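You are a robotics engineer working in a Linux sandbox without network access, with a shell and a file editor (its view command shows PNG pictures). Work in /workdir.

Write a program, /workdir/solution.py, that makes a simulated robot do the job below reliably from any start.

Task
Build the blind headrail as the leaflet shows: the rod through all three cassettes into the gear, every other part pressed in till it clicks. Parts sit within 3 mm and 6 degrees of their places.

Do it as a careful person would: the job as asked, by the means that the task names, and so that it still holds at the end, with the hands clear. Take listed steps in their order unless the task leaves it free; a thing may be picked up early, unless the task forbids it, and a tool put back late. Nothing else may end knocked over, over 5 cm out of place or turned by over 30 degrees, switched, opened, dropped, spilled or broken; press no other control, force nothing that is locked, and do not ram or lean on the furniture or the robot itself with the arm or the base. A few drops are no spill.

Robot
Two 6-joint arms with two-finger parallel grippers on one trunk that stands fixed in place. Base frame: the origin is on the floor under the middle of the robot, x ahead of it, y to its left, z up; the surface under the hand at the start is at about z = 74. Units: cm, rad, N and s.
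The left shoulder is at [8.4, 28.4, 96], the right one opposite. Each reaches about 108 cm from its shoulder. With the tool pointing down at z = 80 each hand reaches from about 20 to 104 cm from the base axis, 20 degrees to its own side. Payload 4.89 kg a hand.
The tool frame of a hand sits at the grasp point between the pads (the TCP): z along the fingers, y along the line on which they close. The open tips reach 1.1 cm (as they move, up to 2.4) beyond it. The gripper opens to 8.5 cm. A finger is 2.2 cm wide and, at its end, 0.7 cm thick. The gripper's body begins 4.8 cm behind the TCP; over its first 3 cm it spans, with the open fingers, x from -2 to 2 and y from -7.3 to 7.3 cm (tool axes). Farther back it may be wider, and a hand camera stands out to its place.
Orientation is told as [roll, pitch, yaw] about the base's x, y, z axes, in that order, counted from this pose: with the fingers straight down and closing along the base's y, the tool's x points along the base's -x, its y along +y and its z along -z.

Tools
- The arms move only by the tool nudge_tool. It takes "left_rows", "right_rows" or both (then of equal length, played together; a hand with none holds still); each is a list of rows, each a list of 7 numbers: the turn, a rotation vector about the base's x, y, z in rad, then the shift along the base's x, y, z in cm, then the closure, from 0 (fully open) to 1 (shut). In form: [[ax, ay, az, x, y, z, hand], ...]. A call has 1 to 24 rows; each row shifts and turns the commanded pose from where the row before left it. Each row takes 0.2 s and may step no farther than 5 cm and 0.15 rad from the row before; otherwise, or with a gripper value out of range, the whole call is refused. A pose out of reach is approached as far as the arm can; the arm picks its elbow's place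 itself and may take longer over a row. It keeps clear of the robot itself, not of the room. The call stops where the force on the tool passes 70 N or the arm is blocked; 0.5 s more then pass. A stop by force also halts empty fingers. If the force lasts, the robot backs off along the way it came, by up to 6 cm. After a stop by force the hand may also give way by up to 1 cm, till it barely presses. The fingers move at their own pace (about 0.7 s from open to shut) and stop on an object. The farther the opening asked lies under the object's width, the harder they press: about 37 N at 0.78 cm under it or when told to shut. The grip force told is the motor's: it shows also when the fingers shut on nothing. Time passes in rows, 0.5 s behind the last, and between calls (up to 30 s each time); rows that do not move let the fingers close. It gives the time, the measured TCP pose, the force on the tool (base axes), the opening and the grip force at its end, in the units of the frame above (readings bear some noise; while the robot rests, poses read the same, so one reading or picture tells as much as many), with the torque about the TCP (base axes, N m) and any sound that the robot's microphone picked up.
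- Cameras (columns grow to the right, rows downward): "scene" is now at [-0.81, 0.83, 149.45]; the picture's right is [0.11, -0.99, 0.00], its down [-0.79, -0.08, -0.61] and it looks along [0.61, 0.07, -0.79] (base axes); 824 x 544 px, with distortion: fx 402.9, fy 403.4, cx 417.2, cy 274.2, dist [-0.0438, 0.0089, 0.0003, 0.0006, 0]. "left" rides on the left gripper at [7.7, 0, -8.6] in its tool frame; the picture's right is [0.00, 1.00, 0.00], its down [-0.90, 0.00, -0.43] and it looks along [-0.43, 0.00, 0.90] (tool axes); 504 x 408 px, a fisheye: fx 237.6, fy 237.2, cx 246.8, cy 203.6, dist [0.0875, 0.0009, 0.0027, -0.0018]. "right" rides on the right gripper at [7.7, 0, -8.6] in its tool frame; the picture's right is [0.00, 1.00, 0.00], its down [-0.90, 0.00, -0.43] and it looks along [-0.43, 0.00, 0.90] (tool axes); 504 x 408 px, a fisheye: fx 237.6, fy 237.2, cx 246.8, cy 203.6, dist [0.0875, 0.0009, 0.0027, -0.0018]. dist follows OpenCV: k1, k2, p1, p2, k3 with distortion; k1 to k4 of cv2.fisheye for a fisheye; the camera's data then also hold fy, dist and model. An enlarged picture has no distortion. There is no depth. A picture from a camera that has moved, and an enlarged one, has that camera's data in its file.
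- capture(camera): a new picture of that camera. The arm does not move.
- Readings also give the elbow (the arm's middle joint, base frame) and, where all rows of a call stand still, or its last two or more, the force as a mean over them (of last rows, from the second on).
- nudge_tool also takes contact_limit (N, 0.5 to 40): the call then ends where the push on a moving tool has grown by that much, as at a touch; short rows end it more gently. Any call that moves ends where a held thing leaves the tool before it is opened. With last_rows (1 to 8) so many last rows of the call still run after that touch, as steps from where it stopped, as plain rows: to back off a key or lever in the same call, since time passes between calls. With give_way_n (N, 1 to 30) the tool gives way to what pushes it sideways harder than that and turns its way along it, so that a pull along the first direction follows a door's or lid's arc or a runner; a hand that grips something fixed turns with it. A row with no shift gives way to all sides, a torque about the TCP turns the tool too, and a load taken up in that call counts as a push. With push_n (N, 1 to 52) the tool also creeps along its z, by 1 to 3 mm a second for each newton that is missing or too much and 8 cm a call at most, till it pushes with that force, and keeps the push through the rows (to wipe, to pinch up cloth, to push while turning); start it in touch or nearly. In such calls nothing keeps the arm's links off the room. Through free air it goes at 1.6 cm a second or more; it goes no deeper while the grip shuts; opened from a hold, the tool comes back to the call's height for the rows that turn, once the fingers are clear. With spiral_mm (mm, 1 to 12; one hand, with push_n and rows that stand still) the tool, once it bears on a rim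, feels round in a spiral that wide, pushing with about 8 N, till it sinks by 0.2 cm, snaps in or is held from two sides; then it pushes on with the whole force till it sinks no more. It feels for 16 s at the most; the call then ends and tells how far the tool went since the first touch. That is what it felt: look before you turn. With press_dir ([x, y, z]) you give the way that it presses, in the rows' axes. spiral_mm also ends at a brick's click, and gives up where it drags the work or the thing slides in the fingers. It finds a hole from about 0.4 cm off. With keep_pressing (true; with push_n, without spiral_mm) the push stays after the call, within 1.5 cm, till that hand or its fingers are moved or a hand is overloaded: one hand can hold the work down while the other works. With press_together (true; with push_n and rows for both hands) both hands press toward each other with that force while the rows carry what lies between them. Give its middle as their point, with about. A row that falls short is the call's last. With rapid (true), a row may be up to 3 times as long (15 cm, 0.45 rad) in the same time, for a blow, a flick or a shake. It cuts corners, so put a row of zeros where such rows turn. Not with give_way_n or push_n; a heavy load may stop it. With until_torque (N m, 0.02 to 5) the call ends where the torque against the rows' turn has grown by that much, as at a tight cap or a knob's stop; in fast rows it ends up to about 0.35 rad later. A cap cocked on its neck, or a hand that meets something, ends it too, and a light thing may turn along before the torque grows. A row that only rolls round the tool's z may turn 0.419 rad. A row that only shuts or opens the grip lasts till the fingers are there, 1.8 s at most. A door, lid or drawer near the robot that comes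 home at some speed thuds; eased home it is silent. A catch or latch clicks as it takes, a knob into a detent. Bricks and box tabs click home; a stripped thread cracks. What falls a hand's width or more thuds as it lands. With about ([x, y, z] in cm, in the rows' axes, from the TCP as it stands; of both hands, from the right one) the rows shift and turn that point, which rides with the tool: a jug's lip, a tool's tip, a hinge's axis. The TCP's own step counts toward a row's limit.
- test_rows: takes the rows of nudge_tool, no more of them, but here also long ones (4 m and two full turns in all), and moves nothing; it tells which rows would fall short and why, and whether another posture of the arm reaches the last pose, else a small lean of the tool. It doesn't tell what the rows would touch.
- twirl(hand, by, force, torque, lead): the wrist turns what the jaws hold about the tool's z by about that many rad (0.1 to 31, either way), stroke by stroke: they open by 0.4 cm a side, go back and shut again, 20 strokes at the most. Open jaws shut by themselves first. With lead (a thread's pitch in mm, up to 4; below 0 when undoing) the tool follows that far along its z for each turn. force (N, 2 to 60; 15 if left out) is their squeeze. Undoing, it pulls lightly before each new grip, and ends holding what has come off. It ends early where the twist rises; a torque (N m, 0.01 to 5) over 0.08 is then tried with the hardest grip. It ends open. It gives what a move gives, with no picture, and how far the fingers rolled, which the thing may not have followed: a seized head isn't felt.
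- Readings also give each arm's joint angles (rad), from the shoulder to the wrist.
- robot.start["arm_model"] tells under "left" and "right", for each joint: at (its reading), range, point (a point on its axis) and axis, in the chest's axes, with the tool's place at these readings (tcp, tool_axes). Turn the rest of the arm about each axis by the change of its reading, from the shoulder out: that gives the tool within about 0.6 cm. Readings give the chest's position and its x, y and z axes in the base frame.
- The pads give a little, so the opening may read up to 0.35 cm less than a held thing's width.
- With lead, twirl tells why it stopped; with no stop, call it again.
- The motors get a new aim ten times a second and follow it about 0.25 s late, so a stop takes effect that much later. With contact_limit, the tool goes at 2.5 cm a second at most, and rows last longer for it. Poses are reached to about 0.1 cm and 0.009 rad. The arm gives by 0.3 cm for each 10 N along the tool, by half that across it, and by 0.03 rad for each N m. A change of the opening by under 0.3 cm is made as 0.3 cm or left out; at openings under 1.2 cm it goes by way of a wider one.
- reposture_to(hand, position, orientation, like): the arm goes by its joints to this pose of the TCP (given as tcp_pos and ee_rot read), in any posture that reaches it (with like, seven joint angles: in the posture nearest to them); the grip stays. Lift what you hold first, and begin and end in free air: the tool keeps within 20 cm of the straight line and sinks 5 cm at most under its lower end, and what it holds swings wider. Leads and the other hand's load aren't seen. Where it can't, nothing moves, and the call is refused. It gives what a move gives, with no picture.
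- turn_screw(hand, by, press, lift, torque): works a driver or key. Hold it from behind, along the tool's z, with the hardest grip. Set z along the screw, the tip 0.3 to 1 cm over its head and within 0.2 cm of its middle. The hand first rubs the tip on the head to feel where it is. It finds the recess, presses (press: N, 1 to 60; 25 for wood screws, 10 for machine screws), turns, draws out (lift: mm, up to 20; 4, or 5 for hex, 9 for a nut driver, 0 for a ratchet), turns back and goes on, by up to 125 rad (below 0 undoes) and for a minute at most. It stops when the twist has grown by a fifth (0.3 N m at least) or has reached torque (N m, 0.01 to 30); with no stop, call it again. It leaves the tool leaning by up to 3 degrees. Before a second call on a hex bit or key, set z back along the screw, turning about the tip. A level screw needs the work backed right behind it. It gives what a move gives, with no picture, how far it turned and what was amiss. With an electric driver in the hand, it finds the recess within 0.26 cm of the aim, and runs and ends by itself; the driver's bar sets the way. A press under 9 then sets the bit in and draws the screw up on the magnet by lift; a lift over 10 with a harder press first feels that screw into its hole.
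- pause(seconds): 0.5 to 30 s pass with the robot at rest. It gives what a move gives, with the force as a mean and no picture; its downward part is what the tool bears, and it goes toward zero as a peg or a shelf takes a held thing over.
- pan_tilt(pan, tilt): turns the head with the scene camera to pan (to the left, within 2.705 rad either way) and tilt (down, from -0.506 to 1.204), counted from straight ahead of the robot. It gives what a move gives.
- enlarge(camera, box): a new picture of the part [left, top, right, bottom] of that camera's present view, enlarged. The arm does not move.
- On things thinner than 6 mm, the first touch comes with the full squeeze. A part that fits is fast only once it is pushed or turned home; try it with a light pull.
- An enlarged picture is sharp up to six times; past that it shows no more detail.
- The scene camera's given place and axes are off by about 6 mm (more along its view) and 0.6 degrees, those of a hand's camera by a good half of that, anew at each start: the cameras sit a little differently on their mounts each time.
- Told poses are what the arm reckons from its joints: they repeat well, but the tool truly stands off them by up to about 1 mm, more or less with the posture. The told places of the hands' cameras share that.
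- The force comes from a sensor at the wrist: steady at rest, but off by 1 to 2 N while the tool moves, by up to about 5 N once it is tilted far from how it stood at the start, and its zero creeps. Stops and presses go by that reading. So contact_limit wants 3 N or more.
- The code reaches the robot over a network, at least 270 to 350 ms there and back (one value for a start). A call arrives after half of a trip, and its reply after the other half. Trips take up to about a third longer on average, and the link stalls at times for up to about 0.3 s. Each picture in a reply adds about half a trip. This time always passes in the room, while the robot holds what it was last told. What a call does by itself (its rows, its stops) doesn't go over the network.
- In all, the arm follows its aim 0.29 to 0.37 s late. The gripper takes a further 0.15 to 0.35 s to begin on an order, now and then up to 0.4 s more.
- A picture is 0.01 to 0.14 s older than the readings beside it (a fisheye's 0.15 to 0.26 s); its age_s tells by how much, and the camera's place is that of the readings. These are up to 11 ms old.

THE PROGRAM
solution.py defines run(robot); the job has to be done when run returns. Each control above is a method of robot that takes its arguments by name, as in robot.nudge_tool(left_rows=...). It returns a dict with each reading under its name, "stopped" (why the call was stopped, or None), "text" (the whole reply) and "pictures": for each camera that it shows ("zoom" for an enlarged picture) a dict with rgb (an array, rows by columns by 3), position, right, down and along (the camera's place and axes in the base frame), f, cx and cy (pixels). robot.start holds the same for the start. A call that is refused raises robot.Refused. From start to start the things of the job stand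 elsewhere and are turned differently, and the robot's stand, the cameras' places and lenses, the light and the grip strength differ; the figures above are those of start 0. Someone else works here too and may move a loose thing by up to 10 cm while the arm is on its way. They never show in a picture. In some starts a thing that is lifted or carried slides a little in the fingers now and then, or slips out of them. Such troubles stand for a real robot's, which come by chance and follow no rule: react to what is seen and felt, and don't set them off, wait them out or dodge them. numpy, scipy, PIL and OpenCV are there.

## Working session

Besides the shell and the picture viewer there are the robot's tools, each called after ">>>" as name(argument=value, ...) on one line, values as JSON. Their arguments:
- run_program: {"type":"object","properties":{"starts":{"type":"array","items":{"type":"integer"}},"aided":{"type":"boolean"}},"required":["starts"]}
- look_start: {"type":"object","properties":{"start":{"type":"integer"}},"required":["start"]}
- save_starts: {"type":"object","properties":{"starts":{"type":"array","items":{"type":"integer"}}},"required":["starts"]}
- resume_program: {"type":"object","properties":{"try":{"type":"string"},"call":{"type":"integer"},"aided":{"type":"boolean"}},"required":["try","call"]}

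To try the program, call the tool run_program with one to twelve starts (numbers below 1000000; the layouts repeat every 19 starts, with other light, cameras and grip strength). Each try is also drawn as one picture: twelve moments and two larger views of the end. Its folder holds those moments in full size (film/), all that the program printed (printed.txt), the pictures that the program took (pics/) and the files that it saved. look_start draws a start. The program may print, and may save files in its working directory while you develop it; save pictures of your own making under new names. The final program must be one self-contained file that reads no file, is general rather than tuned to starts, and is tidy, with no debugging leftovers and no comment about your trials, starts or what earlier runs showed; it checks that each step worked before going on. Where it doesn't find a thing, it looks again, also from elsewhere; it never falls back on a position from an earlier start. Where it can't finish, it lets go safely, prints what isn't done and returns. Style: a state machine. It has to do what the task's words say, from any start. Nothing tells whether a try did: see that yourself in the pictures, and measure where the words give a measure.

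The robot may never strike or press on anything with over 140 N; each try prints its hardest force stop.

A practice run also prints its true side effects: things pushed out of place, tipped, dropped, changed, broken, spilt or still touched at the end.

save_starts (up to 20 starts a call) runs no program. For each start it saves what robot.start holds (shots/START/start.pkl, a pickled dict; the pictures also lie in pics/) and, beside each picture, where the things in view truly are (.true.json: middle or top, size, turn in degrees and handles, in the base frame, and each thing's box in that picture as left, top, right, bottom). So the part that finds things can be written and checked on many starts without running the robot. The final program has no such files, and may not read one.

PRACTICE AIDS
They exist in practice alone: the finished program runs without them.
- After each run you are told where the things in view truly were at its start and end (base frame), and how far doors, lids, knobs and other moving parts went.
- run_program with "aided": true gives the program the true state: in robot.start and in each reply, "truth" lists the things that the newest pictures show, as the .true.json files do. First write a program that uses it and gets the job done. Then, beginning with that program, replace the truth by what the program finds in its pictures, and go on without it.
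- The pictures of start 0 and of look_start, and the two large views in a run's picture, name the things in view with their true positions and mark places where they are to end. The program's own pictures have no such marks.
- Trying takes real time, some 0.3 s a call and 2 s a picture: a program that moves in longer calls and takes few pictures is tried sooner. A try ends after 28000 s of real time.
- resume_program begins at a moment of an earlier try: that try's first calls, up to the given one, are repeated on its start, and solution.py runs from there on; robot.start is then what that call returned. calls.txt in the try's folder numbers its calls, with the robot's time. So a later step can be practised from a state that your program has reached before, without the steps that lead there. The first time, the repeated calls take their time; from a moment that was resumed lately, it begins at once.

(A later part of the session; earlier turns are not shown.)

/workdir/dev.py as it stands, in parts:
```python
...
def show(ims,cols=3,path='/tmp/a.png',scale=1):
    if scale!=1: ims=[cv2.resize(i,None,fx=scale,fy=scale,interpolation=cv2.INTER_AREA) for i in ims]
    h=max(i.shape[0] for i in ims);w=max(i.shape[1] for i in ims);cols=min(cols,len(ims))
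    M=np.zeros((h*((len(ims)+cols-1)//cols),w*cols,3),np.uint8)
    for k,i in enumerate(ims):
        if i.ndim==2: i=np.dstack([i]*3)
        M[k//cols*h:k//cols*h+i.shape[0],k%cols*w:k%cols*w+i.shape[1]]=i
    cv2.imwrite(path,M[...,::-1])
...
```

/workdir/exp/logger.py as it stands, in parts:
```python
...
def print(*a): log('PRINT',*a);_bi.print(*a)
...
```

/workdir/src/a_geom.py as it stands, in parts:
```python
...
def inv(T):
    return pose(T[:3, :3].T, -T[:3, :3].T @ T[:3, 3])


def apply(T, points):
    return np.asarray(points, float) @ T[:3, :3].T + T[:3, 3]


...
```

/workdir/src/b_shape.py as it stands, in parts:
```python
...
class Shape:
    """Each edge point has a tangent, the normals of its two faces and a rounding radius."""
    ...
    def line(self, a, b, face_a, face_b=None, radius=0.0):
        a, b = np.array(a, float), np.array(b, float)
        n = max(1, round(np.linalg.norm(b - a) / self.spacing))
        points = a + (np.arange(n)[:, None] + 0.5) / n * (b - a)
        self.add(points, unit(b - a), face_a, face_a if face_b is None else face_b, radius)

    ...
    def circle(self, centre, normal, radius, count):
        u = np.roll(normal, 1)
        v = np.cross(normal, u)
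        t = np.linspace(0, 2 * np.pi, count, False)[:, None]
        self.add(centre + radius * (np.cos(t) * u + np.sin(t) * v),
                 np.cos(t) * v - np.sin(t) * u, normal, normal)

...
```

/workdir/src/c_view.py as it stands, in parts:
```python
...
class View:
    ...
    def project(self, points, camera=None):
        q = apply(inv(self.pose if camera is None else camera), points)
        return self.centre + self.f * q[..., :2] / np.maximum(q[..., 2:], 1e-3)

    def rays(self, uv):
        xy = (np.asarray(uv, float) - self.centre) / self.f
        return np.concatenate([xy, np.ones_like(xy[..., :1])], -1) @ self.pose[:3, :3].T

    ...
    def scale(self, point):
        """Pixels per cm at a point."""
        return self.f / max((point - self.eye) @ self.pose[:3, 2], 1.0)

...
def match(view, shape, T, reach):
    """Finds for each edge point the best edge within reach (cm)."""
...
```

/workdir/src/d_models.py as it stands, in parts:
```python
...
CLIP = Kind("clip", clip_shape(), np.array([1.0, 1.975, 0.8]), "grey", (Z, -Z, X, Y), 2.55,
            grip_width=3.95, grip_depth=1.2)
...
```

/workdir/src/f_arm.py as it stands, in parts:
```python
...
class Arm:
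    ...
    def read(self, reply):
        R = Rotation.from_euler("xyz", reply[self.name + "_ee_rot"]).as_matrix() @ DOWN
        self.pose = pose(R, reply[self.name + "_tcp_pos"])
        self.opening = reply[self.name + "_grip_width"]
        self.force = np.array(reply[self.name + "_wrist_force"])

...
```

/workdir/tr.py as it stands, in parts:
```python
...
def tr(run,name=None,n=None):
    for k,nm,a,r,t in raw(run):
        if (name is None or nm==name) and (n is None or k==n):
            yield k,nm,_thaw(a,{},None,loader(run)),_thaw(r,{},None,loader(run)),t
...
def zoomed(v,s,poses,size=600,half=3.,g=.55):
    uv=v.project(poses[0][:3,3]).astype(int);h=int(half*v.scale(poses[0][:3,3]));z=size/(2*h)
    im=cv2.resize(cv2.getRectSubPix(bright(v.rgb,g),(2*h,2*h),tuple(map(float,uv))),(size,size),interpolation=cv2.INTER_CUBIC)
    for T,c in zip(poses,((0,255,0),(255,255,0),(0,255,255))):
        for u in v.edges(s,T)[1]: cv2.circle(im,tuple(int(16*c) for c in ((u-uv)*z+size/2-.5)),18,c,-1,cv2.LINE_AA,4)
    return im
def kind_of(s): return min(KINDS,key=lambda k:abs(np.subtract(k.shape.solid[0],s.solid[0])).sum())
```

```bash
cd /workdir; cat runs/019_start1/out.txt | grep -v enlarge | cut -c1-170 | head -150
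```

```text
== INSERT call 458 t 0 real 0 plug [ 77.19 -26.22  76.14] x[ 0.5  -0.87 -0.  ] z[-0. -0.  1.]
   [460] t=913.0 r 24  [60.41, -12.3, 86.84] [-0.002, -0.004, -0.845] F [0.9, -1.1, 0.1] w 2.81  
   [461] t=915.3 r 7  [56.23, -8.84, 87.09] [-0.005, 0.002, -1.585] F [1.8, -0.9, 0.2] w 2.81  
  > find_held 0.1s plug sup 0.80 moved [ 0.06  0.04 -0.06] 0.6deg TRUE d=[ 0.06  0.04 -0.01] yaw 89.0 tilt 0
  > find_rail 0.2s sup 0.88 marks 0.81 moved [-0.03  0.04 -0.02] 0.03deg TRUE d=[ 0.05 -0.   -0.02] yaw -90.0 tilt 0
   [463] t=918.7 r 7 6 [56.22, -8.85, 84.55] [-0.006, 0.011, -1.585] F [1.0, -0.2, 0.7] w 2.81  
  > find_held 0.1s plug sup 0.87 moved [-0.05  0.01  0.06] 0.3deg TRUE d=[ 0.06  0.01 -0.07] yaw 89.0 tilt 1
  > find_rail 0.2s sup 0.87 marks 0.71 moved [ 0.   -0.01 -0.02] 0.02deg TRUE d=[ 0.05 -0.01 -0.02] yaw -90.0 tilt 0
   [465] t=921.3 r 4 4 [56.23, -8.84, 84.25] [-0.006, 0.011, -1.585] F [1.0, -0.6, 0.9] w 2.81  
   [466] t=923.1 r 4 4 [56.25, -8.84, 83.93] [-0.006, 0.011, -1.585] F [0.6, 0.0, 0.3] w 2.81  
   [467] t=925.9 r 9 4 [56.25, -8.83, 83.02] [-0.006, 0.011, -1.585] F [1.1, -0.9, 0.8] w 2.81  
== LOWER call 467 t 925.9 real 22 plug [56.26 -8.79 81.03] x[0.01 1.   0.  ] z[ 0. -0.  1.]
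   [468] t=928.1 r 18 5 [56.25, -8.79, 82.6] [-0.006, 0.011, -1.585] F [1.5, -1.1, 0.2] w 2.81 CONTACT 
   [469] t=929.6 r 3  [56.25, -8.82, 82.63] [-0.005, 0.015, -1.584] F [0.2, 1.2, 5.4] w 2.81  
   [470] t=931.2 r 3  [56.26, -8.8, 82.56] [-0.005, 0.01, -1.585] F [-0.9, -1.6, 9.3] w 2.81  
   [471] t=932.8 r 3  [56.29, -8.83, 82.08] [-0.007, 0.01, -1.585] F [-0.2, -0.2, 6.5] w 2.81  
   [472] t=934.4 r 3  [56.24, -8.83, 81.97] [-0.002, 0.01, -1.585] F [2.0, -0.6, 7.1] w 2.81  
   [473] t=936.0 r 3  [56.27, -8.83, 81.92] [-0.005, 0.011, -1.585] F [-0.8, -1.2, 11.4] w 2.81  
   [474] t=937.6 r 3  [56.24, -8.81, 81.84] [-0.002, 0.01, -1.585] F [0.0, -1.3, 15.2] w 2.81  
   [475] t=939.2 r 3  [56.24, -8.81, 81.85] [-0.005, 0.011, -1.585] F [1.1, 0.1, -1.7] w 2.81  
   [476] t=941.2 r 3  [56.17, -8.81, 81.98] [-0.004, 0.011, -1.579] F [0.9, -0.9, 1.5] w 4.0  
   [477] t=943.6 r 7  [56.16, -8.83, 87.44] [-0.004, 0.011, -1.579] F [0.5, -0.4, -0.1] w 4.0  
== PRESS call 477 t 943.6 real 42 plug [56.27 -8.76 78.33] x[0.01 1.   0.  ] z[ 0. -0.  1.]
  > find_rail 0.2s sup 0.87 marks 0.75 moved [-0.03  0.    0.05] -0.14deg TRUE d=[ 0.12 -0.    0.05] yaw -90.0 tilt 0
  > find_held 0.1s plug sup 0.84 moved [ 0.02 -0.01 -1.11] 0.1deg TRUE d=[0.02 0.11 0.1 ] yaw 89.0 tilt 1
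  > seating [-0.01 -0.01  1.11] [ 0.   0.1 -0. ] clicked False TRUE [ 0.1  -0.1   1.05] tilt 1
   [479] t=946.7 r 3  [56.16, -8.83, 87.44] [-0.004, 0.011, -1.579] F [0.4, -0.2, 0.1] w 0.0  
   [480] t=949.3 r 8 4 [56.29, -8.7, 84.31] [-0.003, 0.002, -1.579] F [1.3, -0.1, 0.7] w 0.0  
   [481] t=952.6 r 20 5 [56.33, -8.66, 82.94] [-0.003, 0.002, -1.579] F [0.9, -0.3, 0.7] w 0.0 CONTACT 
   [482] t=954.2 r 3  [56.33, -8.71, 82.94] [-0.001, 0.005, -1.58] F [0.1, 0.9, 4.5] w 0.0  
   [483] t=955.8 r 3  [56.32, -8.64, 82.93] [0.003, -0.001, -1.579] F [0.1, -0.4, 11.7] w 0.0  
   [484] t=957.4 r 3  [56.32, -8.65, 82.93] [0.003, 0.0, -1.579] F [-0.8, 0.4, 16.0] w 0.0  
   [485] t=959.0 r 3  [56.37, -8.62, 82.9] [0.005, -0.003, -1.581] F [-0.6, -1.5, 20.3] w 0.0  
   [486] t=960.6 r 3  [56.3, -8.64, 82.57] [0.005, 0.0, -1.579] F [1.4, -0.2, 18.1] w 0.0  
   [487] t=962.2 r 3  [56.31, -8.64, 82.02] [0.003, -0.003, -1.581] F [0.9, -0.5, 10.7] w 0.0  ['heard: snap']
   [488] t=963.8 r 3  [56.18, -8.69, 82.07] [-0.002, -0.004, -1.58] F [1.2, -0.7, 0.7] w 0.0  
   [489] t=965.9 r 5  [56.18, -8.71, 83.6] [-0.002, -0.004, -1.58] F [0.6, -0.7, 0.5] w 0.0  
   [490] t=967.4 r 3  [56.27, -8.66, 86.59] [0.002, -0.004, -1.58] F [0.3, -0.5, 0.2] w 4.61  
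  > find_rail 0.2s sup 0.88 marks 0.74 moved [-0.01 -0.   -0.  ] -0.01deg TRUE d=[ 0.11 -0.   -0.  ] yaw -90.0 tilt 0
  > find_held 0.1s plug sup 0.84 moved [ 0.03 -0.01 -0.2 ] 1.0deg TRUE d=[0.   0.13 0.16] yaw 89.0 tilt 0
  > seating [-0.03 -0.01  0.2 ] [ 0.1 -1.  -0. ] clicked True TRUE [ 0.1  -0.1   0.05] tilt 0
== SURVEY call 491 t 967.4 real 70 clip 
   [493] t=972.6 r 14  [42.08, -47.05, 104.13] [0.002, -0.003, -0.002] F [1.1, -1.7, 0.5] w 4.61  
== CHOOSE call 500 t 972.6 real 79 clip 
== INSPECT call 500 t 972.6 real 79 clip [69.94  5.53 75.13] x[-0.05  1.   -0.  ] z[0.23 0.01 0.97]
   [502] t=982.1 l 16  [67.45, 7.68, 83.2] [0.003, -0.347, -0.735] F [1.7, -0.9, 0.2] w 4.84  
  > find_near 0.4s clip [0.8, 0.8, 0.6, 0.58]
  > way_up 0.0s clip sure inf sup 0.80 [69.9   5.45 75.1 ] x[-0.04  1.    0.01] z[0.24 0.   0.97] TRUE d=[ 0.   -0.15 -0.1 ] yaw -87.0 tilt 13
   [505] t=987.5 l 15  [67.74, 3.06, 83.19] [0.002, -0.351, 0.839] F [1.5, -1.0, 1.4] w 4.84  
  > find_near 0.4s clip [0.72, 0.72, 0.62, 0.48]
  > way_up 0.0s clip sure inf sup 0.63 [69.84  5.5  75.17] x[-0.03  1.    0.02] z[ 0.24 -0.01  0.97] TRUE d=[-0.06 -0.1  -0.03] yaw -87.0 tilt 13
== PICK call 506 t 987.5 real 87 clip [69.84  5.5  75.17] x[-0.03  1.    0.02] z[ 0.24 -0.01  0.97]
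   [508] t=994.4 l 21  [71.74, 5.49, 83.17] [-0.242, 0.012, -1.543] F [1.3, -0.3, -0.6] w 4.84  
   [509] t=996.4 l 3  [71.74, 5.48, 83.17] [-0.243, 0.014, -1.543] F [1.3, -0.3, -0.4] w 5.71  
  > find_again 0.0s clip sup 0.79 moved [-0.06  0.01 -0.12] 1.3deg TRUE d=[-0.12 -0.09 -0.15] yaw -87.0 tilt 13
   [511] t=999.3 l 7 6 [71.16, 5.35, 80.64] [-0.241, 0.03, -1.544] F [1.8, -1.0, 0.4] w 5.71  
   [512] t=1002.3 l 10 6 [70.36, 5.47, 77.28] [-0.241, 0.03, -1.544] F [1.7, -0.9, 0.1] w 5.71  
   [513] t=1004.5 l 3  [70.36, 5.37, 77.2] [-0.242, 0.033, -1.544] F [2.0, 0.2, 0.0] w 3.92  
   [514] t=1007.1 l 8  [70.31, 5.38, 83.69] [-0.242, 0.033, -1.544] F [1.1, -0.4, -1.4] w 3.92  
== SET_DOWN call 514 t 1007.1 real 100 clip [69.78  5.51 75.05] x[-0.02  1.    0.04] z[ 0.24 -0.03  0.97]
   [516] t=1011.2 l 14  [67.34, 5.94, 82.95] [0.0, 0.002, -0.005] F [1.4, -0.4, -0.2] w 3.92  
   [517] t=1012.8 l 3  [67.37, 5.96, 79.98] [0.0, 0.002, -0.005] F [1.2, -0.6, -0.1] w 3.92  
  > find_held 0.1s clip sup 0.84 moved [-0.04 -0.03  0.08] 1.4deg TRUE d=[ 0.06 -0.08 -0.24] yaw 0.0 tilt 2
   [519] t=1015.5 l 5 5 [67.29, 5.97, 78.46] [0.0, 0.021, 0.004] F [0.8, -0.9, -0.6] w 3.92  
   [520] t=1018.6 l 13 3 [67.33, 5.96, 77.74] [0.0, 0.021, 0.004] F [1.2, -0.8, 0.8] w 3.92 CONTACT 
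   [521] t=1020.6 l 3  [67.33, 5.96, 77.73] [0.0, 0.021, 0.004] F [1.3, -0.8, 0.1] w 5.39  
   [522] t=1023.0 l 7  [67.45, 5.95, 83.8] [0.0, 0.021, 0.004] F [1.0, -1.2, -1.3] w 5.39  
== CHOOSE call 522 t 1023.0 real 116 clip [67.31  5.93 75.7 ] x[-1.  0.  0.] z[0. 0. 1.]
== PICK call 522 t 1023.0 real 116 clip [67.31  5.93 75.7 ] x[-1.  0.  0.] z[0. 0. 1.]
   [524] t=1024.8 l 2  [67.32, 5.85, 83.6] [0.0, 0.004, 0.004] F [1.8, -1.0, 0.1] w 5.39  
   [525] t=1026.4 l 3  [67.3, 5.86, 83.59] [0.0, -0.003, 0.003] F [1.9, -0.4, 0.1] w 5.8  
  > find_again 0.1s clip sup 0.62 moved [-0.14  0.02 -0.05] 1.1deg TRUE d=[-0.03 -0.05 -0.05] yaw 0.0 tilt 0
   [527] t=1029.6 l 7 6 [67.25, 5.97, 80.98] [0.009, 0.014, 0.012] F [1.3, -1.3, -0.1] w 5.8  
   [528] t=1032.5 l 10 6 [67.17, 5.96, 77.5] [0.009, 0.014, 0.012] F [1.1, -1.0, -0.3] w 5.8  
   [529] t=1034.7 l 3  [67.17, 5.96, 77.52] [0.009, 0.014, 0.012] F [0.9, -0.8, 0.4] w 3.97  
   [530] t=1037.3 l 8  [67.19, 5.97, 83.97] [0.009, 0.014, 0.012] F [1.4, -1.1, -0.6] w 3.97  
== INSERT call 530 t 1037.3 real 128 clip [67.17  5.95 75.65] x[-1.   -0.01  0.02] z[ 0.02 -0.    1.  ]
   [532] t=1041.6 l 14  [56.4, 13.75, 83.99] [0.004, 0.0, 1.557] F [1.6, -0.6, 0.6] w 3.97  
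  > find_held 0.1s clip sup 0.80 moved [-0.15 -0.02  0.23] 3.7deg TRUE d=[-0.09  0.06 -0.27] yaw 89.0 tilt 1
  > find_rail 0.3s sup 0.85 marks 0.63 moved [-0.13  0.01  0.01] 0.21deg TRUE d=[-0.02  0.01  0.01] yaw -90.0 tilt 0
   [534] t=1044.8 l 6 6 [56.26, 13.46, 81.87] [0.0, -0.065, 1.562] F [1.5, 0.0, 0.7] w 3.97  
  > find_held 0.1s clip sup 0.82 moved [-0.05  0.03  0.01] 1.4deg TRUE d=[-0.03  0.18 -0.29] yaw 90.0 tilt 5
  > find_rail 0.3s sup 0.85 marks 0.71 moved [0.01 0.   0.03] -0.05deg TRUE d=[-0.01  0.01  0.03] yaw -90.0 tilt 0
   [536] t=1047.4 l 4 4 [56.32, 13.5, 81.5] [0.0, -0.046, 1.562] F [0.6, -1.2, -0.2] w 3.97  
   [537] t=1049.3 l 4 4 [56.31, 13.49, 81.22] [0.0, -0.046, 1.562] F [1.3, -0.7, -0.1] w 3.97  
   [538] t=1052.1 l 9 4 [56.31, 13.48, 80.18] [0.0, -0.046, 1.562] F [1.1, -0.8, 0.5] w 3.97  
== LOWER call 538 t 1052.1 real 145 clip [56.27 13.78 79.81] x[-0.01 -1.   -0.02] z[-0.   -0.02  1.  ]
   [539] t=1055.2 l 11 6 [56.33, 13.51, 79.6] [0.002, -0.044, 1.562] F [-0.5, 0.0, 5.4] w 3.97  
   [540] t=1057.7 l 3  [56.32, 13.51, 79.6] [0.0, -0.044, 1.562] F [0.5, -0.7, 0.5] w 5.25  
   [541] t=1060.1 l 7  [56.3, 13.5, 84.86] [0.0, -0.044, 1.562] F [0.9, -1.1, -0.5] w 5.25  
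== PRESS call 541 t 1060.1 real 153 clip [56.32 13.8  77.5 ] x[-0.01 -1.   -0.  ] z[ 0. -0.  1.]
  > find_rail 0.3s sup 0.85 marks 0.70 moved [ 0.   -0.27  0.05] -0.04deg TRUE d=[-0.11  0.04  0.05] yaw -90.0 tilt 0
  > find_held 0.1s clip sup 0.84 moved [-0.26 -0.01  0.4 ] 7.0deg TRUE d=[-0.04  0.32 -0.49] yaw 90.0 tilt 0
  > seating [-0.28  0.01 -0.38] [0. 7. 0.] clicked False TRUE [0.   0.   0.15] tilt 0
   [543] t=1063.5 l 3  [56.3, 13.5, 84.86] [0.0, -0.044, 1.562] F [1.0, -1.3, -0.2] w 0.0  
   [544] t=1066.0 l 8 4 [56.37, 13.53, 81.5] [0.002, 0.002, 1.562] F [1.1, -0.1, 0.8] w 0.0  
   [545] t=1068.7 l 10 5 [56.33, 13.55, 80.79] [0.002, 0.0, 1.562] F [1.3, -1.0, 2.0] w 0.0 CONTACT 
   [546] t=1070.3 l 3  [56.34, 13.55, 80.78] [0.0, 0.002, 1.562] F [0.9, -0.6, 5.6] w 0.0  
   [547] t=1071.9 l 3  [56.36, 13.54, 80.76] [0.0, 0.0, 1.56] F [-1.3, 0.5, 13.0] w 0.0  
   [548] t=1073.5 l 3  [56.35, 13.54, 80.74] [-0.003, 0.002, 1.56] F [-0.5, 0.6, 17.1] w 0.0  
   [549] t=1075.1 l 3  [56.37, 13.53, 80.72] [-0.003, 0.002, 1.56] F [-1.5, 1.3, 21.8] w 0.0  
   [550] t=1076.9 l 3  [56.38, 13.53, 80.71] [-0.003, 0.002, 1.56] F [-2.7, 1.7, 26.7] w 0.0  
   [551] t=1078.5 l 3  [56.35, 13.53, 80.6] [-0.005, 0.0, 1.56] F [-4.7, 3.3, 31.3] w 0.0  ['heard: snap']
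   [552] t=1080.4 l 4  [56.26, 13.55, 80.69] [0.0, 0.0, 1.562] F [2.1, -1.0, 2.0] w 0.0  
   [553] t=1082.4 l 5  [56.21, 13.55, 82.2] [0.002, 0.0, 1.562] F [1.2, -0.6, -0.5] w 0.0  
   [554] t=1084.2 l 4  [56.32, 13.55, 85.22] [0.0, 0.002, 1.562] F [1.5, -1.1, -0.4] w 5.77  
  > find_rail 0.3s sup 0.83 marks 0.65 moved [ 0.03 -0.05  0.05] -0.02deg TRUE d=[-0.08 -0.01  0.04] yaw -90.0 tilt 0
  > find_held 0.1s clip sup 0.88 moved [-0.45  0.01  0.88] 7.6deg TRUE d=[-0.03  0.44 -0.89] yaw 90.0 tilt 0
  > seating [-0.45 -0.01 -0.88] [0.  7.6 0. ] clicked True TRUE [0.   0.   0.05] tilt 0
== SURVEY call 555 t 1084.2 real 179 clip 
   [557] t=1089.1 l 14  [42.03, 46.95, 104.08] [0.0, 0.001, 0.002] F [1.1, -1.3, 0.8] w 5.77  
== CHOOSE call 564 t 1089.1 real 188 clip 
== INSPECT call 564 t 1089.1 real 188 clip [43.   23.46 75.23] x[0.97 0.22 0.12] z[-0.13  0.03  0.99]
   [566] t=1097.7 l 11  [41.2, 20.73, 83.15] [0.002, -0.349, 1.007] F [0.9, -1.0, 0.3] w 5.77  
  > find_near 0.2s clip [0.67]
  > way_up 0.0s clip sure inf sup 0.67 [42.65 23.39 75.51] x[ 0.97  0.24 -0.02] z[0.02 0.01 1.  ] TRUE d=[ 0.05  0.09 -0.19] yaw 14.0 tilt 0
   [569] t=1104.5 l 24  [44.58, 25.82, 83.2] [-0.073, -0.286, -1.887] F [0.9, -0.9, -0.6] w 5.77  
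   [570] t=1106.1 l 3  [44.94, 26.23, 83.17] [-0.002, -0.348, -2.133] F [2.1, 0.0, -0.4] w 5.77  
  > find_near 0.2s clip [0.88, 0.62, 0.62, 0.59]
  > way_up 0.0s clip sure inf sup 0.68 [42.57 23.26 75.59] x[0.97 0.23 0.04] z[-0.03 -0.03  1.  ] TRUE d=[-0.03 -0.04 -0.11] yaw 14.0 tilt 0
== PICK call 571 t 1106.1 real 197 clip [42.57 23.26 75.59] x[0.97 0.23 0.04] z[-0.03 -0.03  1.  ]
   [573] t=1109.9 l 8  [42.39, 22.95, 83.43] [-0.026, 0.039, -2.911] F [1.1, -0.6, 0.0] w 5.77  
  > find_again 0.0s clip sup 0.64 moved [-0.03  0.04 -0.09] 1.0deg TRUE d=[-0.05 -0.   -0.2 ] yaw 14.0 tilt 0
   [575] t=1112.8 l 7 6 [42.29, 23.16, 80.89] [-0.012, 0.052, -2.909] F [1.4, -1.3, 1.2] w 5.77  
   [576] t=1115.8 l 10 6 [42.41, 23.21, 77.37] [-0.012, 0.052, -2.909] F [0.9, -0.8, 0.3] w 5.77  
   [577] t=1118.0 l 3  [42.41, 23.21, 77.39] [-0.012, 0.052, -2.909] F [0.9, -1.1, 0.1] w 3.97  
   [578] t=1120.6 l 8  [42.48, 23.22, 83.87] [-0.012, 0.052, -2.909] F [0.6, -1.2, 0.2] w 3.97  
== INSERT call 578 t 1120.6 real 207 clip [42.55 23.3  75.5 ] x[0.97 0.23 0.05] z[-0.05 -0.03  1.  ]
   [580] t=1124.5 l 12  [56.22, 2.32, 83.99] [0.005, 0.002, -1.581] F [0.9, -0.2, -0.3] w 3.97  
  > find_held 0.1s clip sup 0.82 moved [ 0.03 -0.03 -0.07] 2.6deg TRUE d=[-0.07 -0.03 -0.09] yaw 90.0 tilt 3
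  > find_rail 0.3s sup 0.79 marks 0.47 moved [-0.01  0.03  0.03] 0.04deg TRUE d=[-0.09  0.02  0.02] yaw -90.0 tilt 0
   [582] t=1127.5 l 6 6 [56.31, 2.47, 81.59] [0.004, -0.047, -1.583] F [1.9, -1.1, 0.7] w 3.97  
  > find_held 0.1s clip sup 0.69 moved [-0.05  0.01  0.03] 2.9deg TRUE d=[-0.05 -0.05 -0.07] yaw 90.0 tilt 6
  > find_rail 0.3s sup 0.66 marks 0.45 moved [ 0.03 -0.48  0.04] -0.01deg TRUE d=[-0.06 -0.46  0.04] yaw -90.0 tilt 0
   [584] t=1130.9 l 7 4 [56.23, 1.82, 81.32] [-0.001, 0.004, -1.583] F [1.4, -0.7, 0.2] w 3.97  
   [585] t=1132.9 l 5 4 [56.33, 1.81, 80.95] [-0.001, 0.004, -1.583] F [1.6, -1.4, 1.0] w 3.97  
   [586] t=1135.7 l 9 4 [56.35, 1.82, 80.08] [-0.002, 0.003, -1.581] F [1.8, -0.8, 0.8] w 3.97  
== LOWER call 586 t 1135.7 real 223 clip [56.35  2.35 79.83] x[ 0.01  1.   -0.05] z[-0.01  0.05  1.  ]
   [587] t=1138.9 l 12 6 [56.33, 1.81, 79.37] [-0.004, 0.003, -1.581] F [1.3, -1.1, 1.9] w 3.97 CONTACT 
   [588] t=1140.9 l 3  [56.33, 1.81, 79.37] [-0.002, 0.003, -1.581] F [0.8, -1.1, 1.2] w 5.25  
   [589] t=1143.3 l 7  [56.3, 1.83, 84.87] [-0.004, 0.003, -1.581] F [1.7, -0.3, -0.7] w 5.25  
== PRESS call 589 t 1143.3 real 229 clip [56.31  1.8  77.54] x[ 0.01  1.   -0.  ] z[0. 0. 1.]
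  > find_rail 0.3s sup 0.70 marks 0.50 moved [0.   0.49 0.04] 0.16deg TRUE d=[-0.05  0.03  0.04] yaw -90.0 tilt 0
  > find_held 0.1s clip sup 0.84 moved [-0.79  0.01  0.45] 10.6deg TRUE d=[-0.08 -0.36 -0.57] yaw 89.0 tilt 6
  > seating [ 0.79  0.01 -0.46] [ -0.1 -10.6  -0. ] clicked False TRUE [0.4  0.   0.15] tilt 6
   [591] t=1146.4 l 3  [56.3, 1.83, 84.87] [-0.002, 0.003, -1.581] F [1.5, -0.6, -0.5] w 0.0  
   [592] t=1149.2 l 9 4 [56.3, 2.32, 81.45] [-0.002, 0.003, -1.581] F [1.2, -0.5, 0.5] w 0.0  
   [593] t=1151.7 l 9 5 [56.29, 2.33, 80.82] [-0.002, 0.003, -1.581] F [1.1, -0.4, 1.0] w 0.0 CONTACT 
   [594] t=1153.3 l 3  [56.29, 2.33, 80.81] [-0.002, 0.002, -1.583] F [0.4, 0.0, 4.8] w 0.0  
   [595] t=1154.9 l 3  [56.3, 2.33, 80.78] [-0.002, 0.0, -1.583] F [-1.3, 1.6, 11.6] w 0.0  
```

```bash
cd /workdir; cat runs/019_start1/out.txt | grep -v enlarge | sed -n '151,$p' | grep -v '^   \[' | cut -c1-150; python3 - <<'E'
exec(open('tr.py').read())
ims=[]
for k,nm,(v,s,T),r,t in tr('019_start1','find_held'):
    if kind_of(s) is CLIP and len(ims)<9: ims.append(zoomed(v,s,[r],g=.7));print(k)
show(ims,3,scale=.9)
E
```

```text
  > find_rail 0.3s sup 0.66 marks 0.39 moved [-0.07 -0.44  0.02] -0.24deg TRUE d=[-0.03 -0.41  0.02] yaw -91.0 tilt 0
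  > find_held 0.1s clip sup 0.80 moved [-0.23  0.01  0.36] 2.3deg TRUE d=[-0.08 -0.23 -0.49] yaw 89.0 tilt 6
  > seating [ 0.23  0.01 -0.36] [ 0.  -2.3 -0. ] clicked False TRUE [0.4  0.1  0.15] tilt 6
  > find_rail 0.3s sup 0.72 marks 0.50 moved [-0.04  0.43  0.03] -0.12deg TRUE d=[-0.06  0.02  0.03] yaw -91.0 tilt 0
  > find_held 0.1s clip sup 0.75 moved [-0.65 -0.05  0.45] 6.9deg TRUE d=[-0.1  -0.43 -0.67] yaw 89.0 tilt 2
  > seating [ 0.65 -0.05 -0.45] [-0.  -6.9 -0. ] clicked False TRUE [0.2  0.   0.25] tilt 2
== REGRIP call 628 t 1211.1 real 309 clip [56.1   1.67 77.03] x[-0.01 -0.99  0.12] z[0.   0.12 0.99]
== INSERT call 632 t 1222.0 real 317 clip [56.1   1.67 77.03] x[-0.01 -0.99  0.12] z[0.   0.12 0.99]
  > find_held 0.1s clip sup 0.81 moved [ 0.26 -0.03 -0.48] 7.2deg TRUE d=[-0.12 -0.1  -0.16] yaw 89.0 tilt 4
  > find_rail 0.3s sup 0.79 marks 0.52 moved [-0.02  0.04  0.03] -0.03deg TRUE d=[-0.08  0.07  0.03] yaw -91.0 tilt 0
  > find_held 0.1s clip sup 0.75 moved [-0.02  0.02  0.01] 1.9deg TRUE d=[ 0.02 -0.14 -0.19] yaw 89.0 tilt 4
  > find_rail 0.3s sup 0.68 marks 0.49 moved [0.02 0.   0.02] 0.02deg TRUE d=[-0.06  0.07  0.02] yaw -91.0 tilt 0
== LOWER call 640 t 1234.5 real 329 clip [56.22  2.36 79.81] x[-0.02 -1.    0.04] z[-0.    0.04  1.  ]
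== PRESS call 643 t 1242.3 real 335 clip [56.15  2.32 77.47] x[-0.01 -1.   -0.  ] z[-0. -0.  1.]
  > find_rail 0.3s sup 0.70 marks 0.47 moved [-0.01  0.14  0.02] 0.02deg TRUE d=[-0.07  0.01  0.01] yaw -91.0 tilt 0
  > find_held 0.1s clip sup 0.70 moved [-0.12 -0.03  0.03] 0.7deg TRUE d=[-0.07 -0.11 -0.15] yaw 89.0 tilt 0
  > seating [ 0.12 -0.03 -0.02] [ 0.  -0.7 -0. ] clicked False TRUE [ 0.   -0.    0.15] tilt 0
  > find_rail 0.3s sup 0.69 marks 0.49 moved [0.02 0.02 0.06] 0.00deg TRUE d=[-0.06  0.03  0.05] yaw -91.0 tilt 0
  > find_held 0.1s clip sup 0.81 moved [-0.08 -0.02  0.16] 1.0deg TRUE d=[-0.05 -0.05 -0.16] yaw 89.0 tilt 0
  > seating [ 0.08 -0.02 -0.16] [-0.  1.  0.] clicked True TRUE [ 0.   -0.    0.05] tilt 0
== CHECK call 655 t 1262.8 real 356  
PRINT Clicked in, but not seen in the last picture: a cassette.
PRINT Clicked in, but not seen in the last picture: a cassette.
PRINT Clicked in, but not seen in the last picture: a cassette.
PRINT The headrail is built.
END real 359 t 1268.2 calls 658
518
533
535
542
555
581
583
590
609
```

View /tmp/a.png

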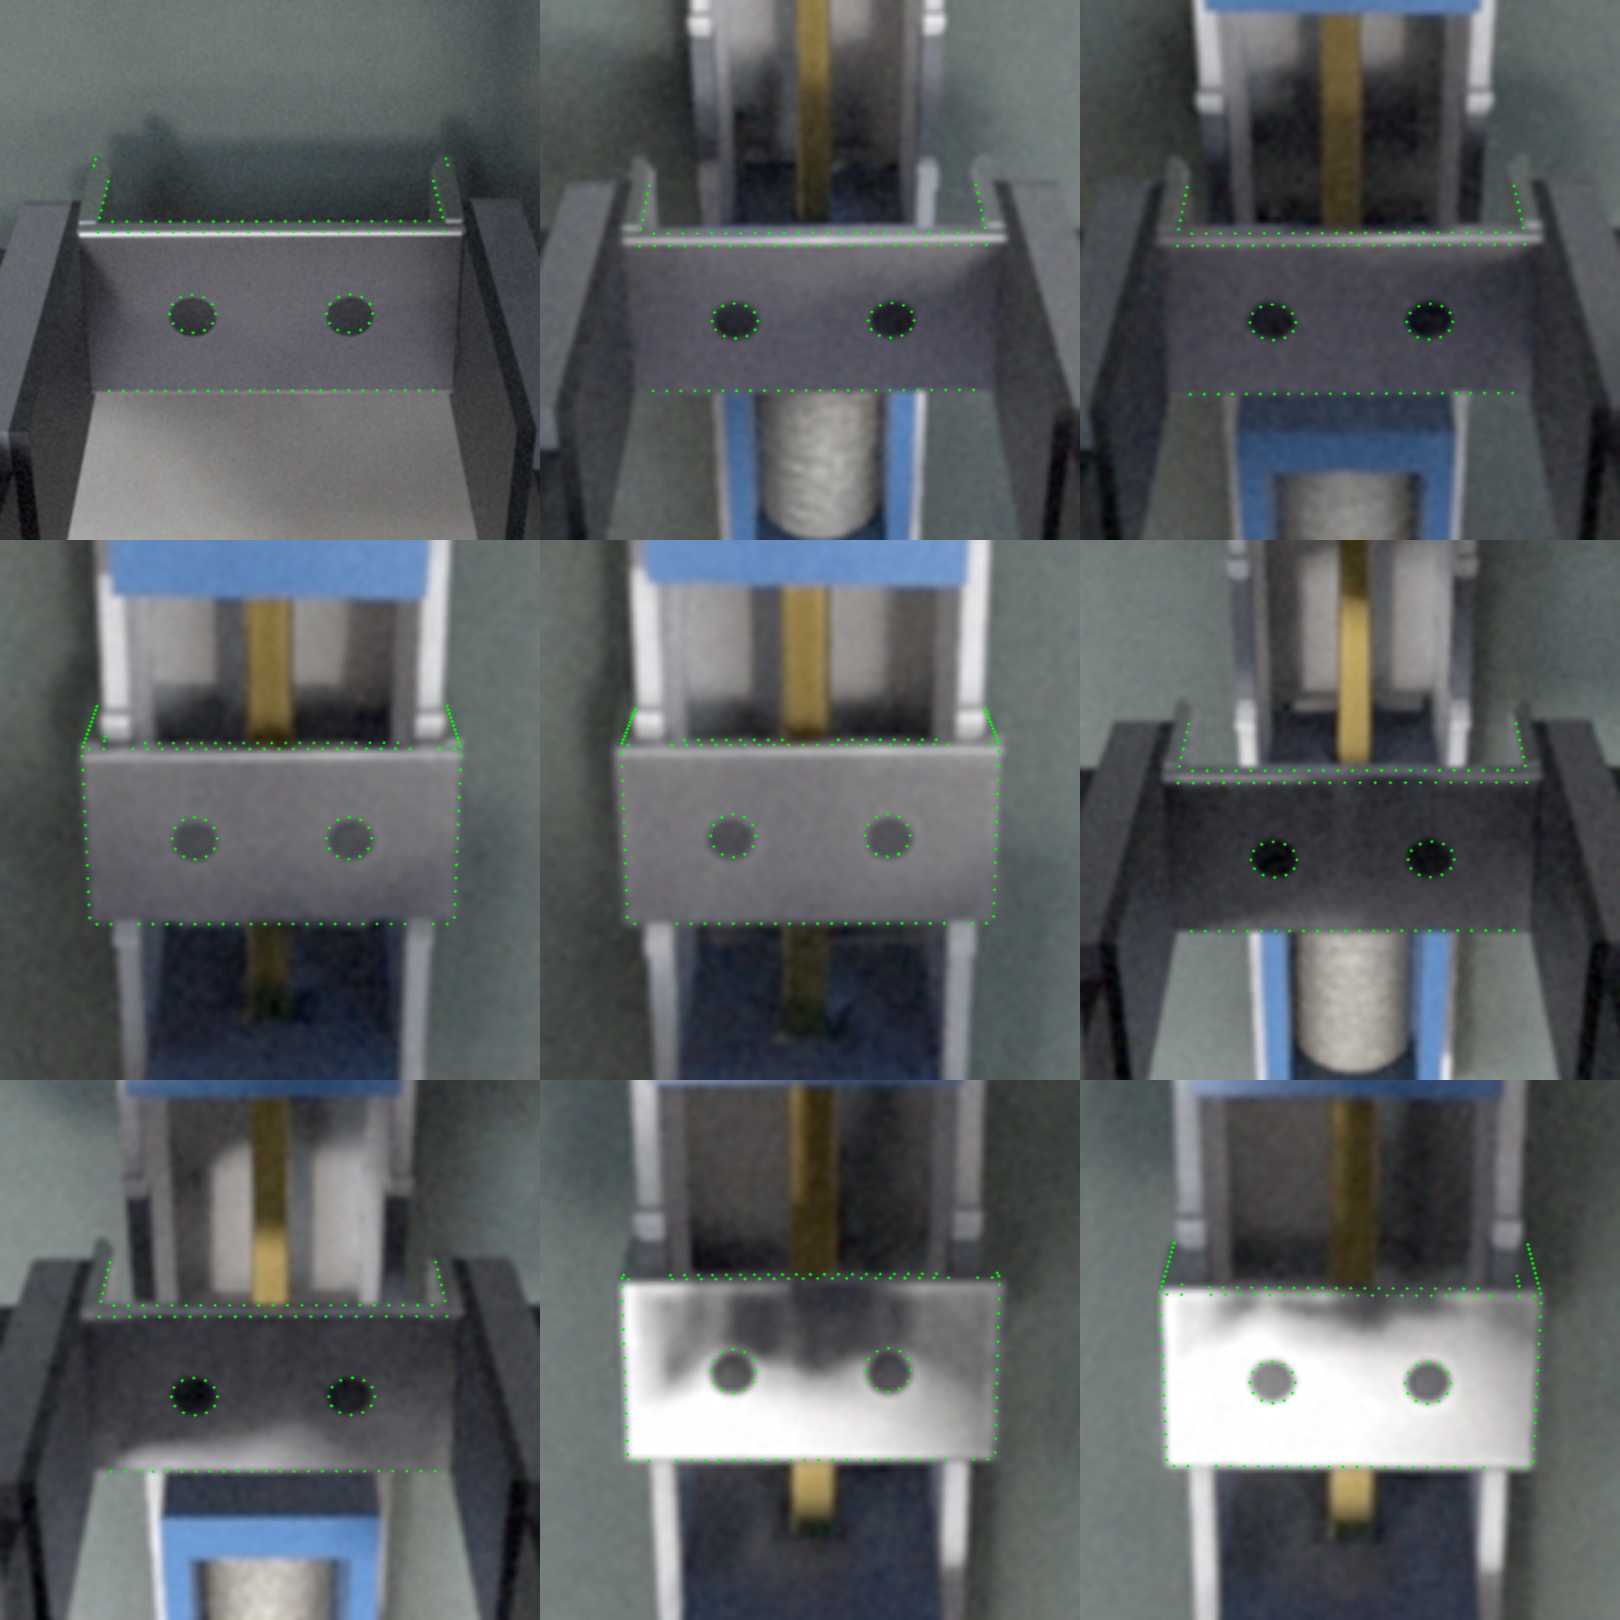

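```bash
cd /workdir; python3 - <<'E'
exec(open('tr.py').read())
def true(t,name,T): return min((x for x in t if name in x['name']),key=lambda c:np.linalg.norm(c['centre']-T[:3,3]))
items=[]
for nm in ('find_held','find_again'):
  for k,nm,a,r,t in tr('019_start1',nm):
    v,s=a[:2]
    if len(s.solid) and kind_of(s) is CLIP: items.append((k,v,r,true(t,'clip',r)))
for k,nm,a,r,t in tr('019_start1','way_up'):
    if a[1] is CLIP: items.append((k,a[0][-1],r[0],true(t,'clip',r[0])))
for k,v,r,t in items:
    # dot centres by centroid, intersect with true top plane
    g=v.smooth.mean(2);P=[];R=[]
    for y in (-.82,.82):
        c=v.project(apply(r,(0,y,.8)));sc=v.scale(r[:3,3])
        S=Shape();S.circle((0,y,.8),Z,.24,24)
        m=match(v,S,r,.12)
        if m is None: continue
        n=r[:3,2];p0=np.array(t['centre'])+0.8*n
        d=v.rays(m.uv);q=v.eye+d*(((p0-v.eye)@n)/(d@n))[:,None]
        q=apply(inv(r),q)[:,:2]
        f=least_squares(lambda x:np.linalg.norm(q-x[:2],axis=1)-x[2],[*q.mean(0),.24],loss='cauchy',f_scale=.01).x;P.append(f)
    def edge(a,b,ax):
        S=Shape(.1);S.line(a,b,Z);m=match(v,S,r,.12)
        if m is None: return np.nan
        d=v.rays(m.uv);q=v.eye+d*(((p0-v.eye)@n)/(d@n))[:,None]
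        return np.median(apply(inv(r),q)[:,ax])-np.mean([p[ax] for p in P])
    print(k,'sc %.0f'%sc,'dots %.3f r %.3f'%(np.linalg.norm(P[0][:2]-P[1][:2])/2,(P[0][2]+P[1][2])/2),'x %.3f %.3f'%tuple(edge((s,-1.5,.8),(s,1.5,.8),0) for s in (-1,1)),'y %.3f %.3f'%tuple(edge((-.8,s*1.975,.8),(.8,s*1.975,.8),1) for s in (-1,1)),'eye',apply(inv(r),v.eye).round(0),t['tilt'])
ims=[zoomed(v,CLIP.shape,[r],g=.7,half=2.6) for k,v,r,t in items if v.scale(r[:3,3])>45]
show(ims,4,scale=.8)
E
```

```text
518 sc 66 dots 0.802 r 0.237 x -0.932 1.023 y nan nan eye [ 7.  0. 11.] 2
533 sc 28 dots 0.798 r 0.226 x -0.973 0.962 y nan nan eye [ 9.  0. 10.] 1
535 sc 26 dots 0.796 r 0.220 x -1.003 0.930 y nan nan eye [ 8.  0. 10.] 5
542 sc 23 dots 0.802 r 0.210 x -0.924 0.990 y -1.905 1.923 eye [ 6. -0. 17.] 0
555 sc 23 dots 0.798 r 0.211 x -0.908 0.984 y -1.895 1.909 eye [ 6. -0. 18.] 0
581 sc 29 dots 0.800 r 0.231 x -1.007 0.975 y nan nan eye [ 8.  0. 10.] 3
583 sc 26 dots 0.807 r 0.218 x -1.001 0.990 y nan nan eye [ 8.  0. 10.] 6
590 sc 23 dots 0.799 r 0.187 x -1.012 0.913 y -1.900 1.913 eye [-5. -0. 18.] 6
609 sc 23 dots 0.796 r 0.210 x -1.017 0.997 y -1.904 1.900 eye [-8.  0. 17.] 6
628 sc 23 dots 0.798 r 0.190 x -1.004 0.914 y -1.897 1.924 eye [-6.  0. 18.] 2
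635 sc 30 dots 0.797 r 0.225 x -1.000 0.969 y nan nan eye [-9. -0.  9.] 4
637 sc 27 dots 0.793 r 0.216 x -0.990 0.969 y nan nan eye [-8. -0.  9.] 4
644 sc 23 dots 0.802 r 0.199 x -1.048 0.933 y -1.894 1.922 eye [-8. -0. 15.] 0
655 sc 24 dots 0.804 r 0.209 x -1.047 0.946 y -1.898 1.914 eye [-8. -0. 16.] 0
510 sc 60 dots 0.801 r 0.236 x -0.956 1.091 y -1.935 1.915 eye [ 8.  0. 17.] 13
526 sc 65 dots 0.800 r 0.236 x -0.984 1.008 y -1.996 1.906 eye [ 8. -0. 16.] 0
574 sc 57 dots 0.799 r 0.233 x -0.970 1.000 y -1.898 1.876 eye [ 8. -0. 16.] 0
503 sc 55 dots 0.810 r 0.235 x -0.957 1.034 y -1.896 2.010 eye [10. 13. 11.] 13
506 sc 55 dots 0.814 r 0.233 x -1.147 0.926 y -1.899 2.021 eye [-10.  12.  11.] 13
567 sc 57 dots 0.805 r 0.236 x -1.019 0.946 y -1.989 1.892 eye [-10.  -9.  13.] 0
571 sc 56 dots 0.812 r 0.237 x -0.946 1.027 y -1.885 1.947 eye [11. 10. 12.] 0
```

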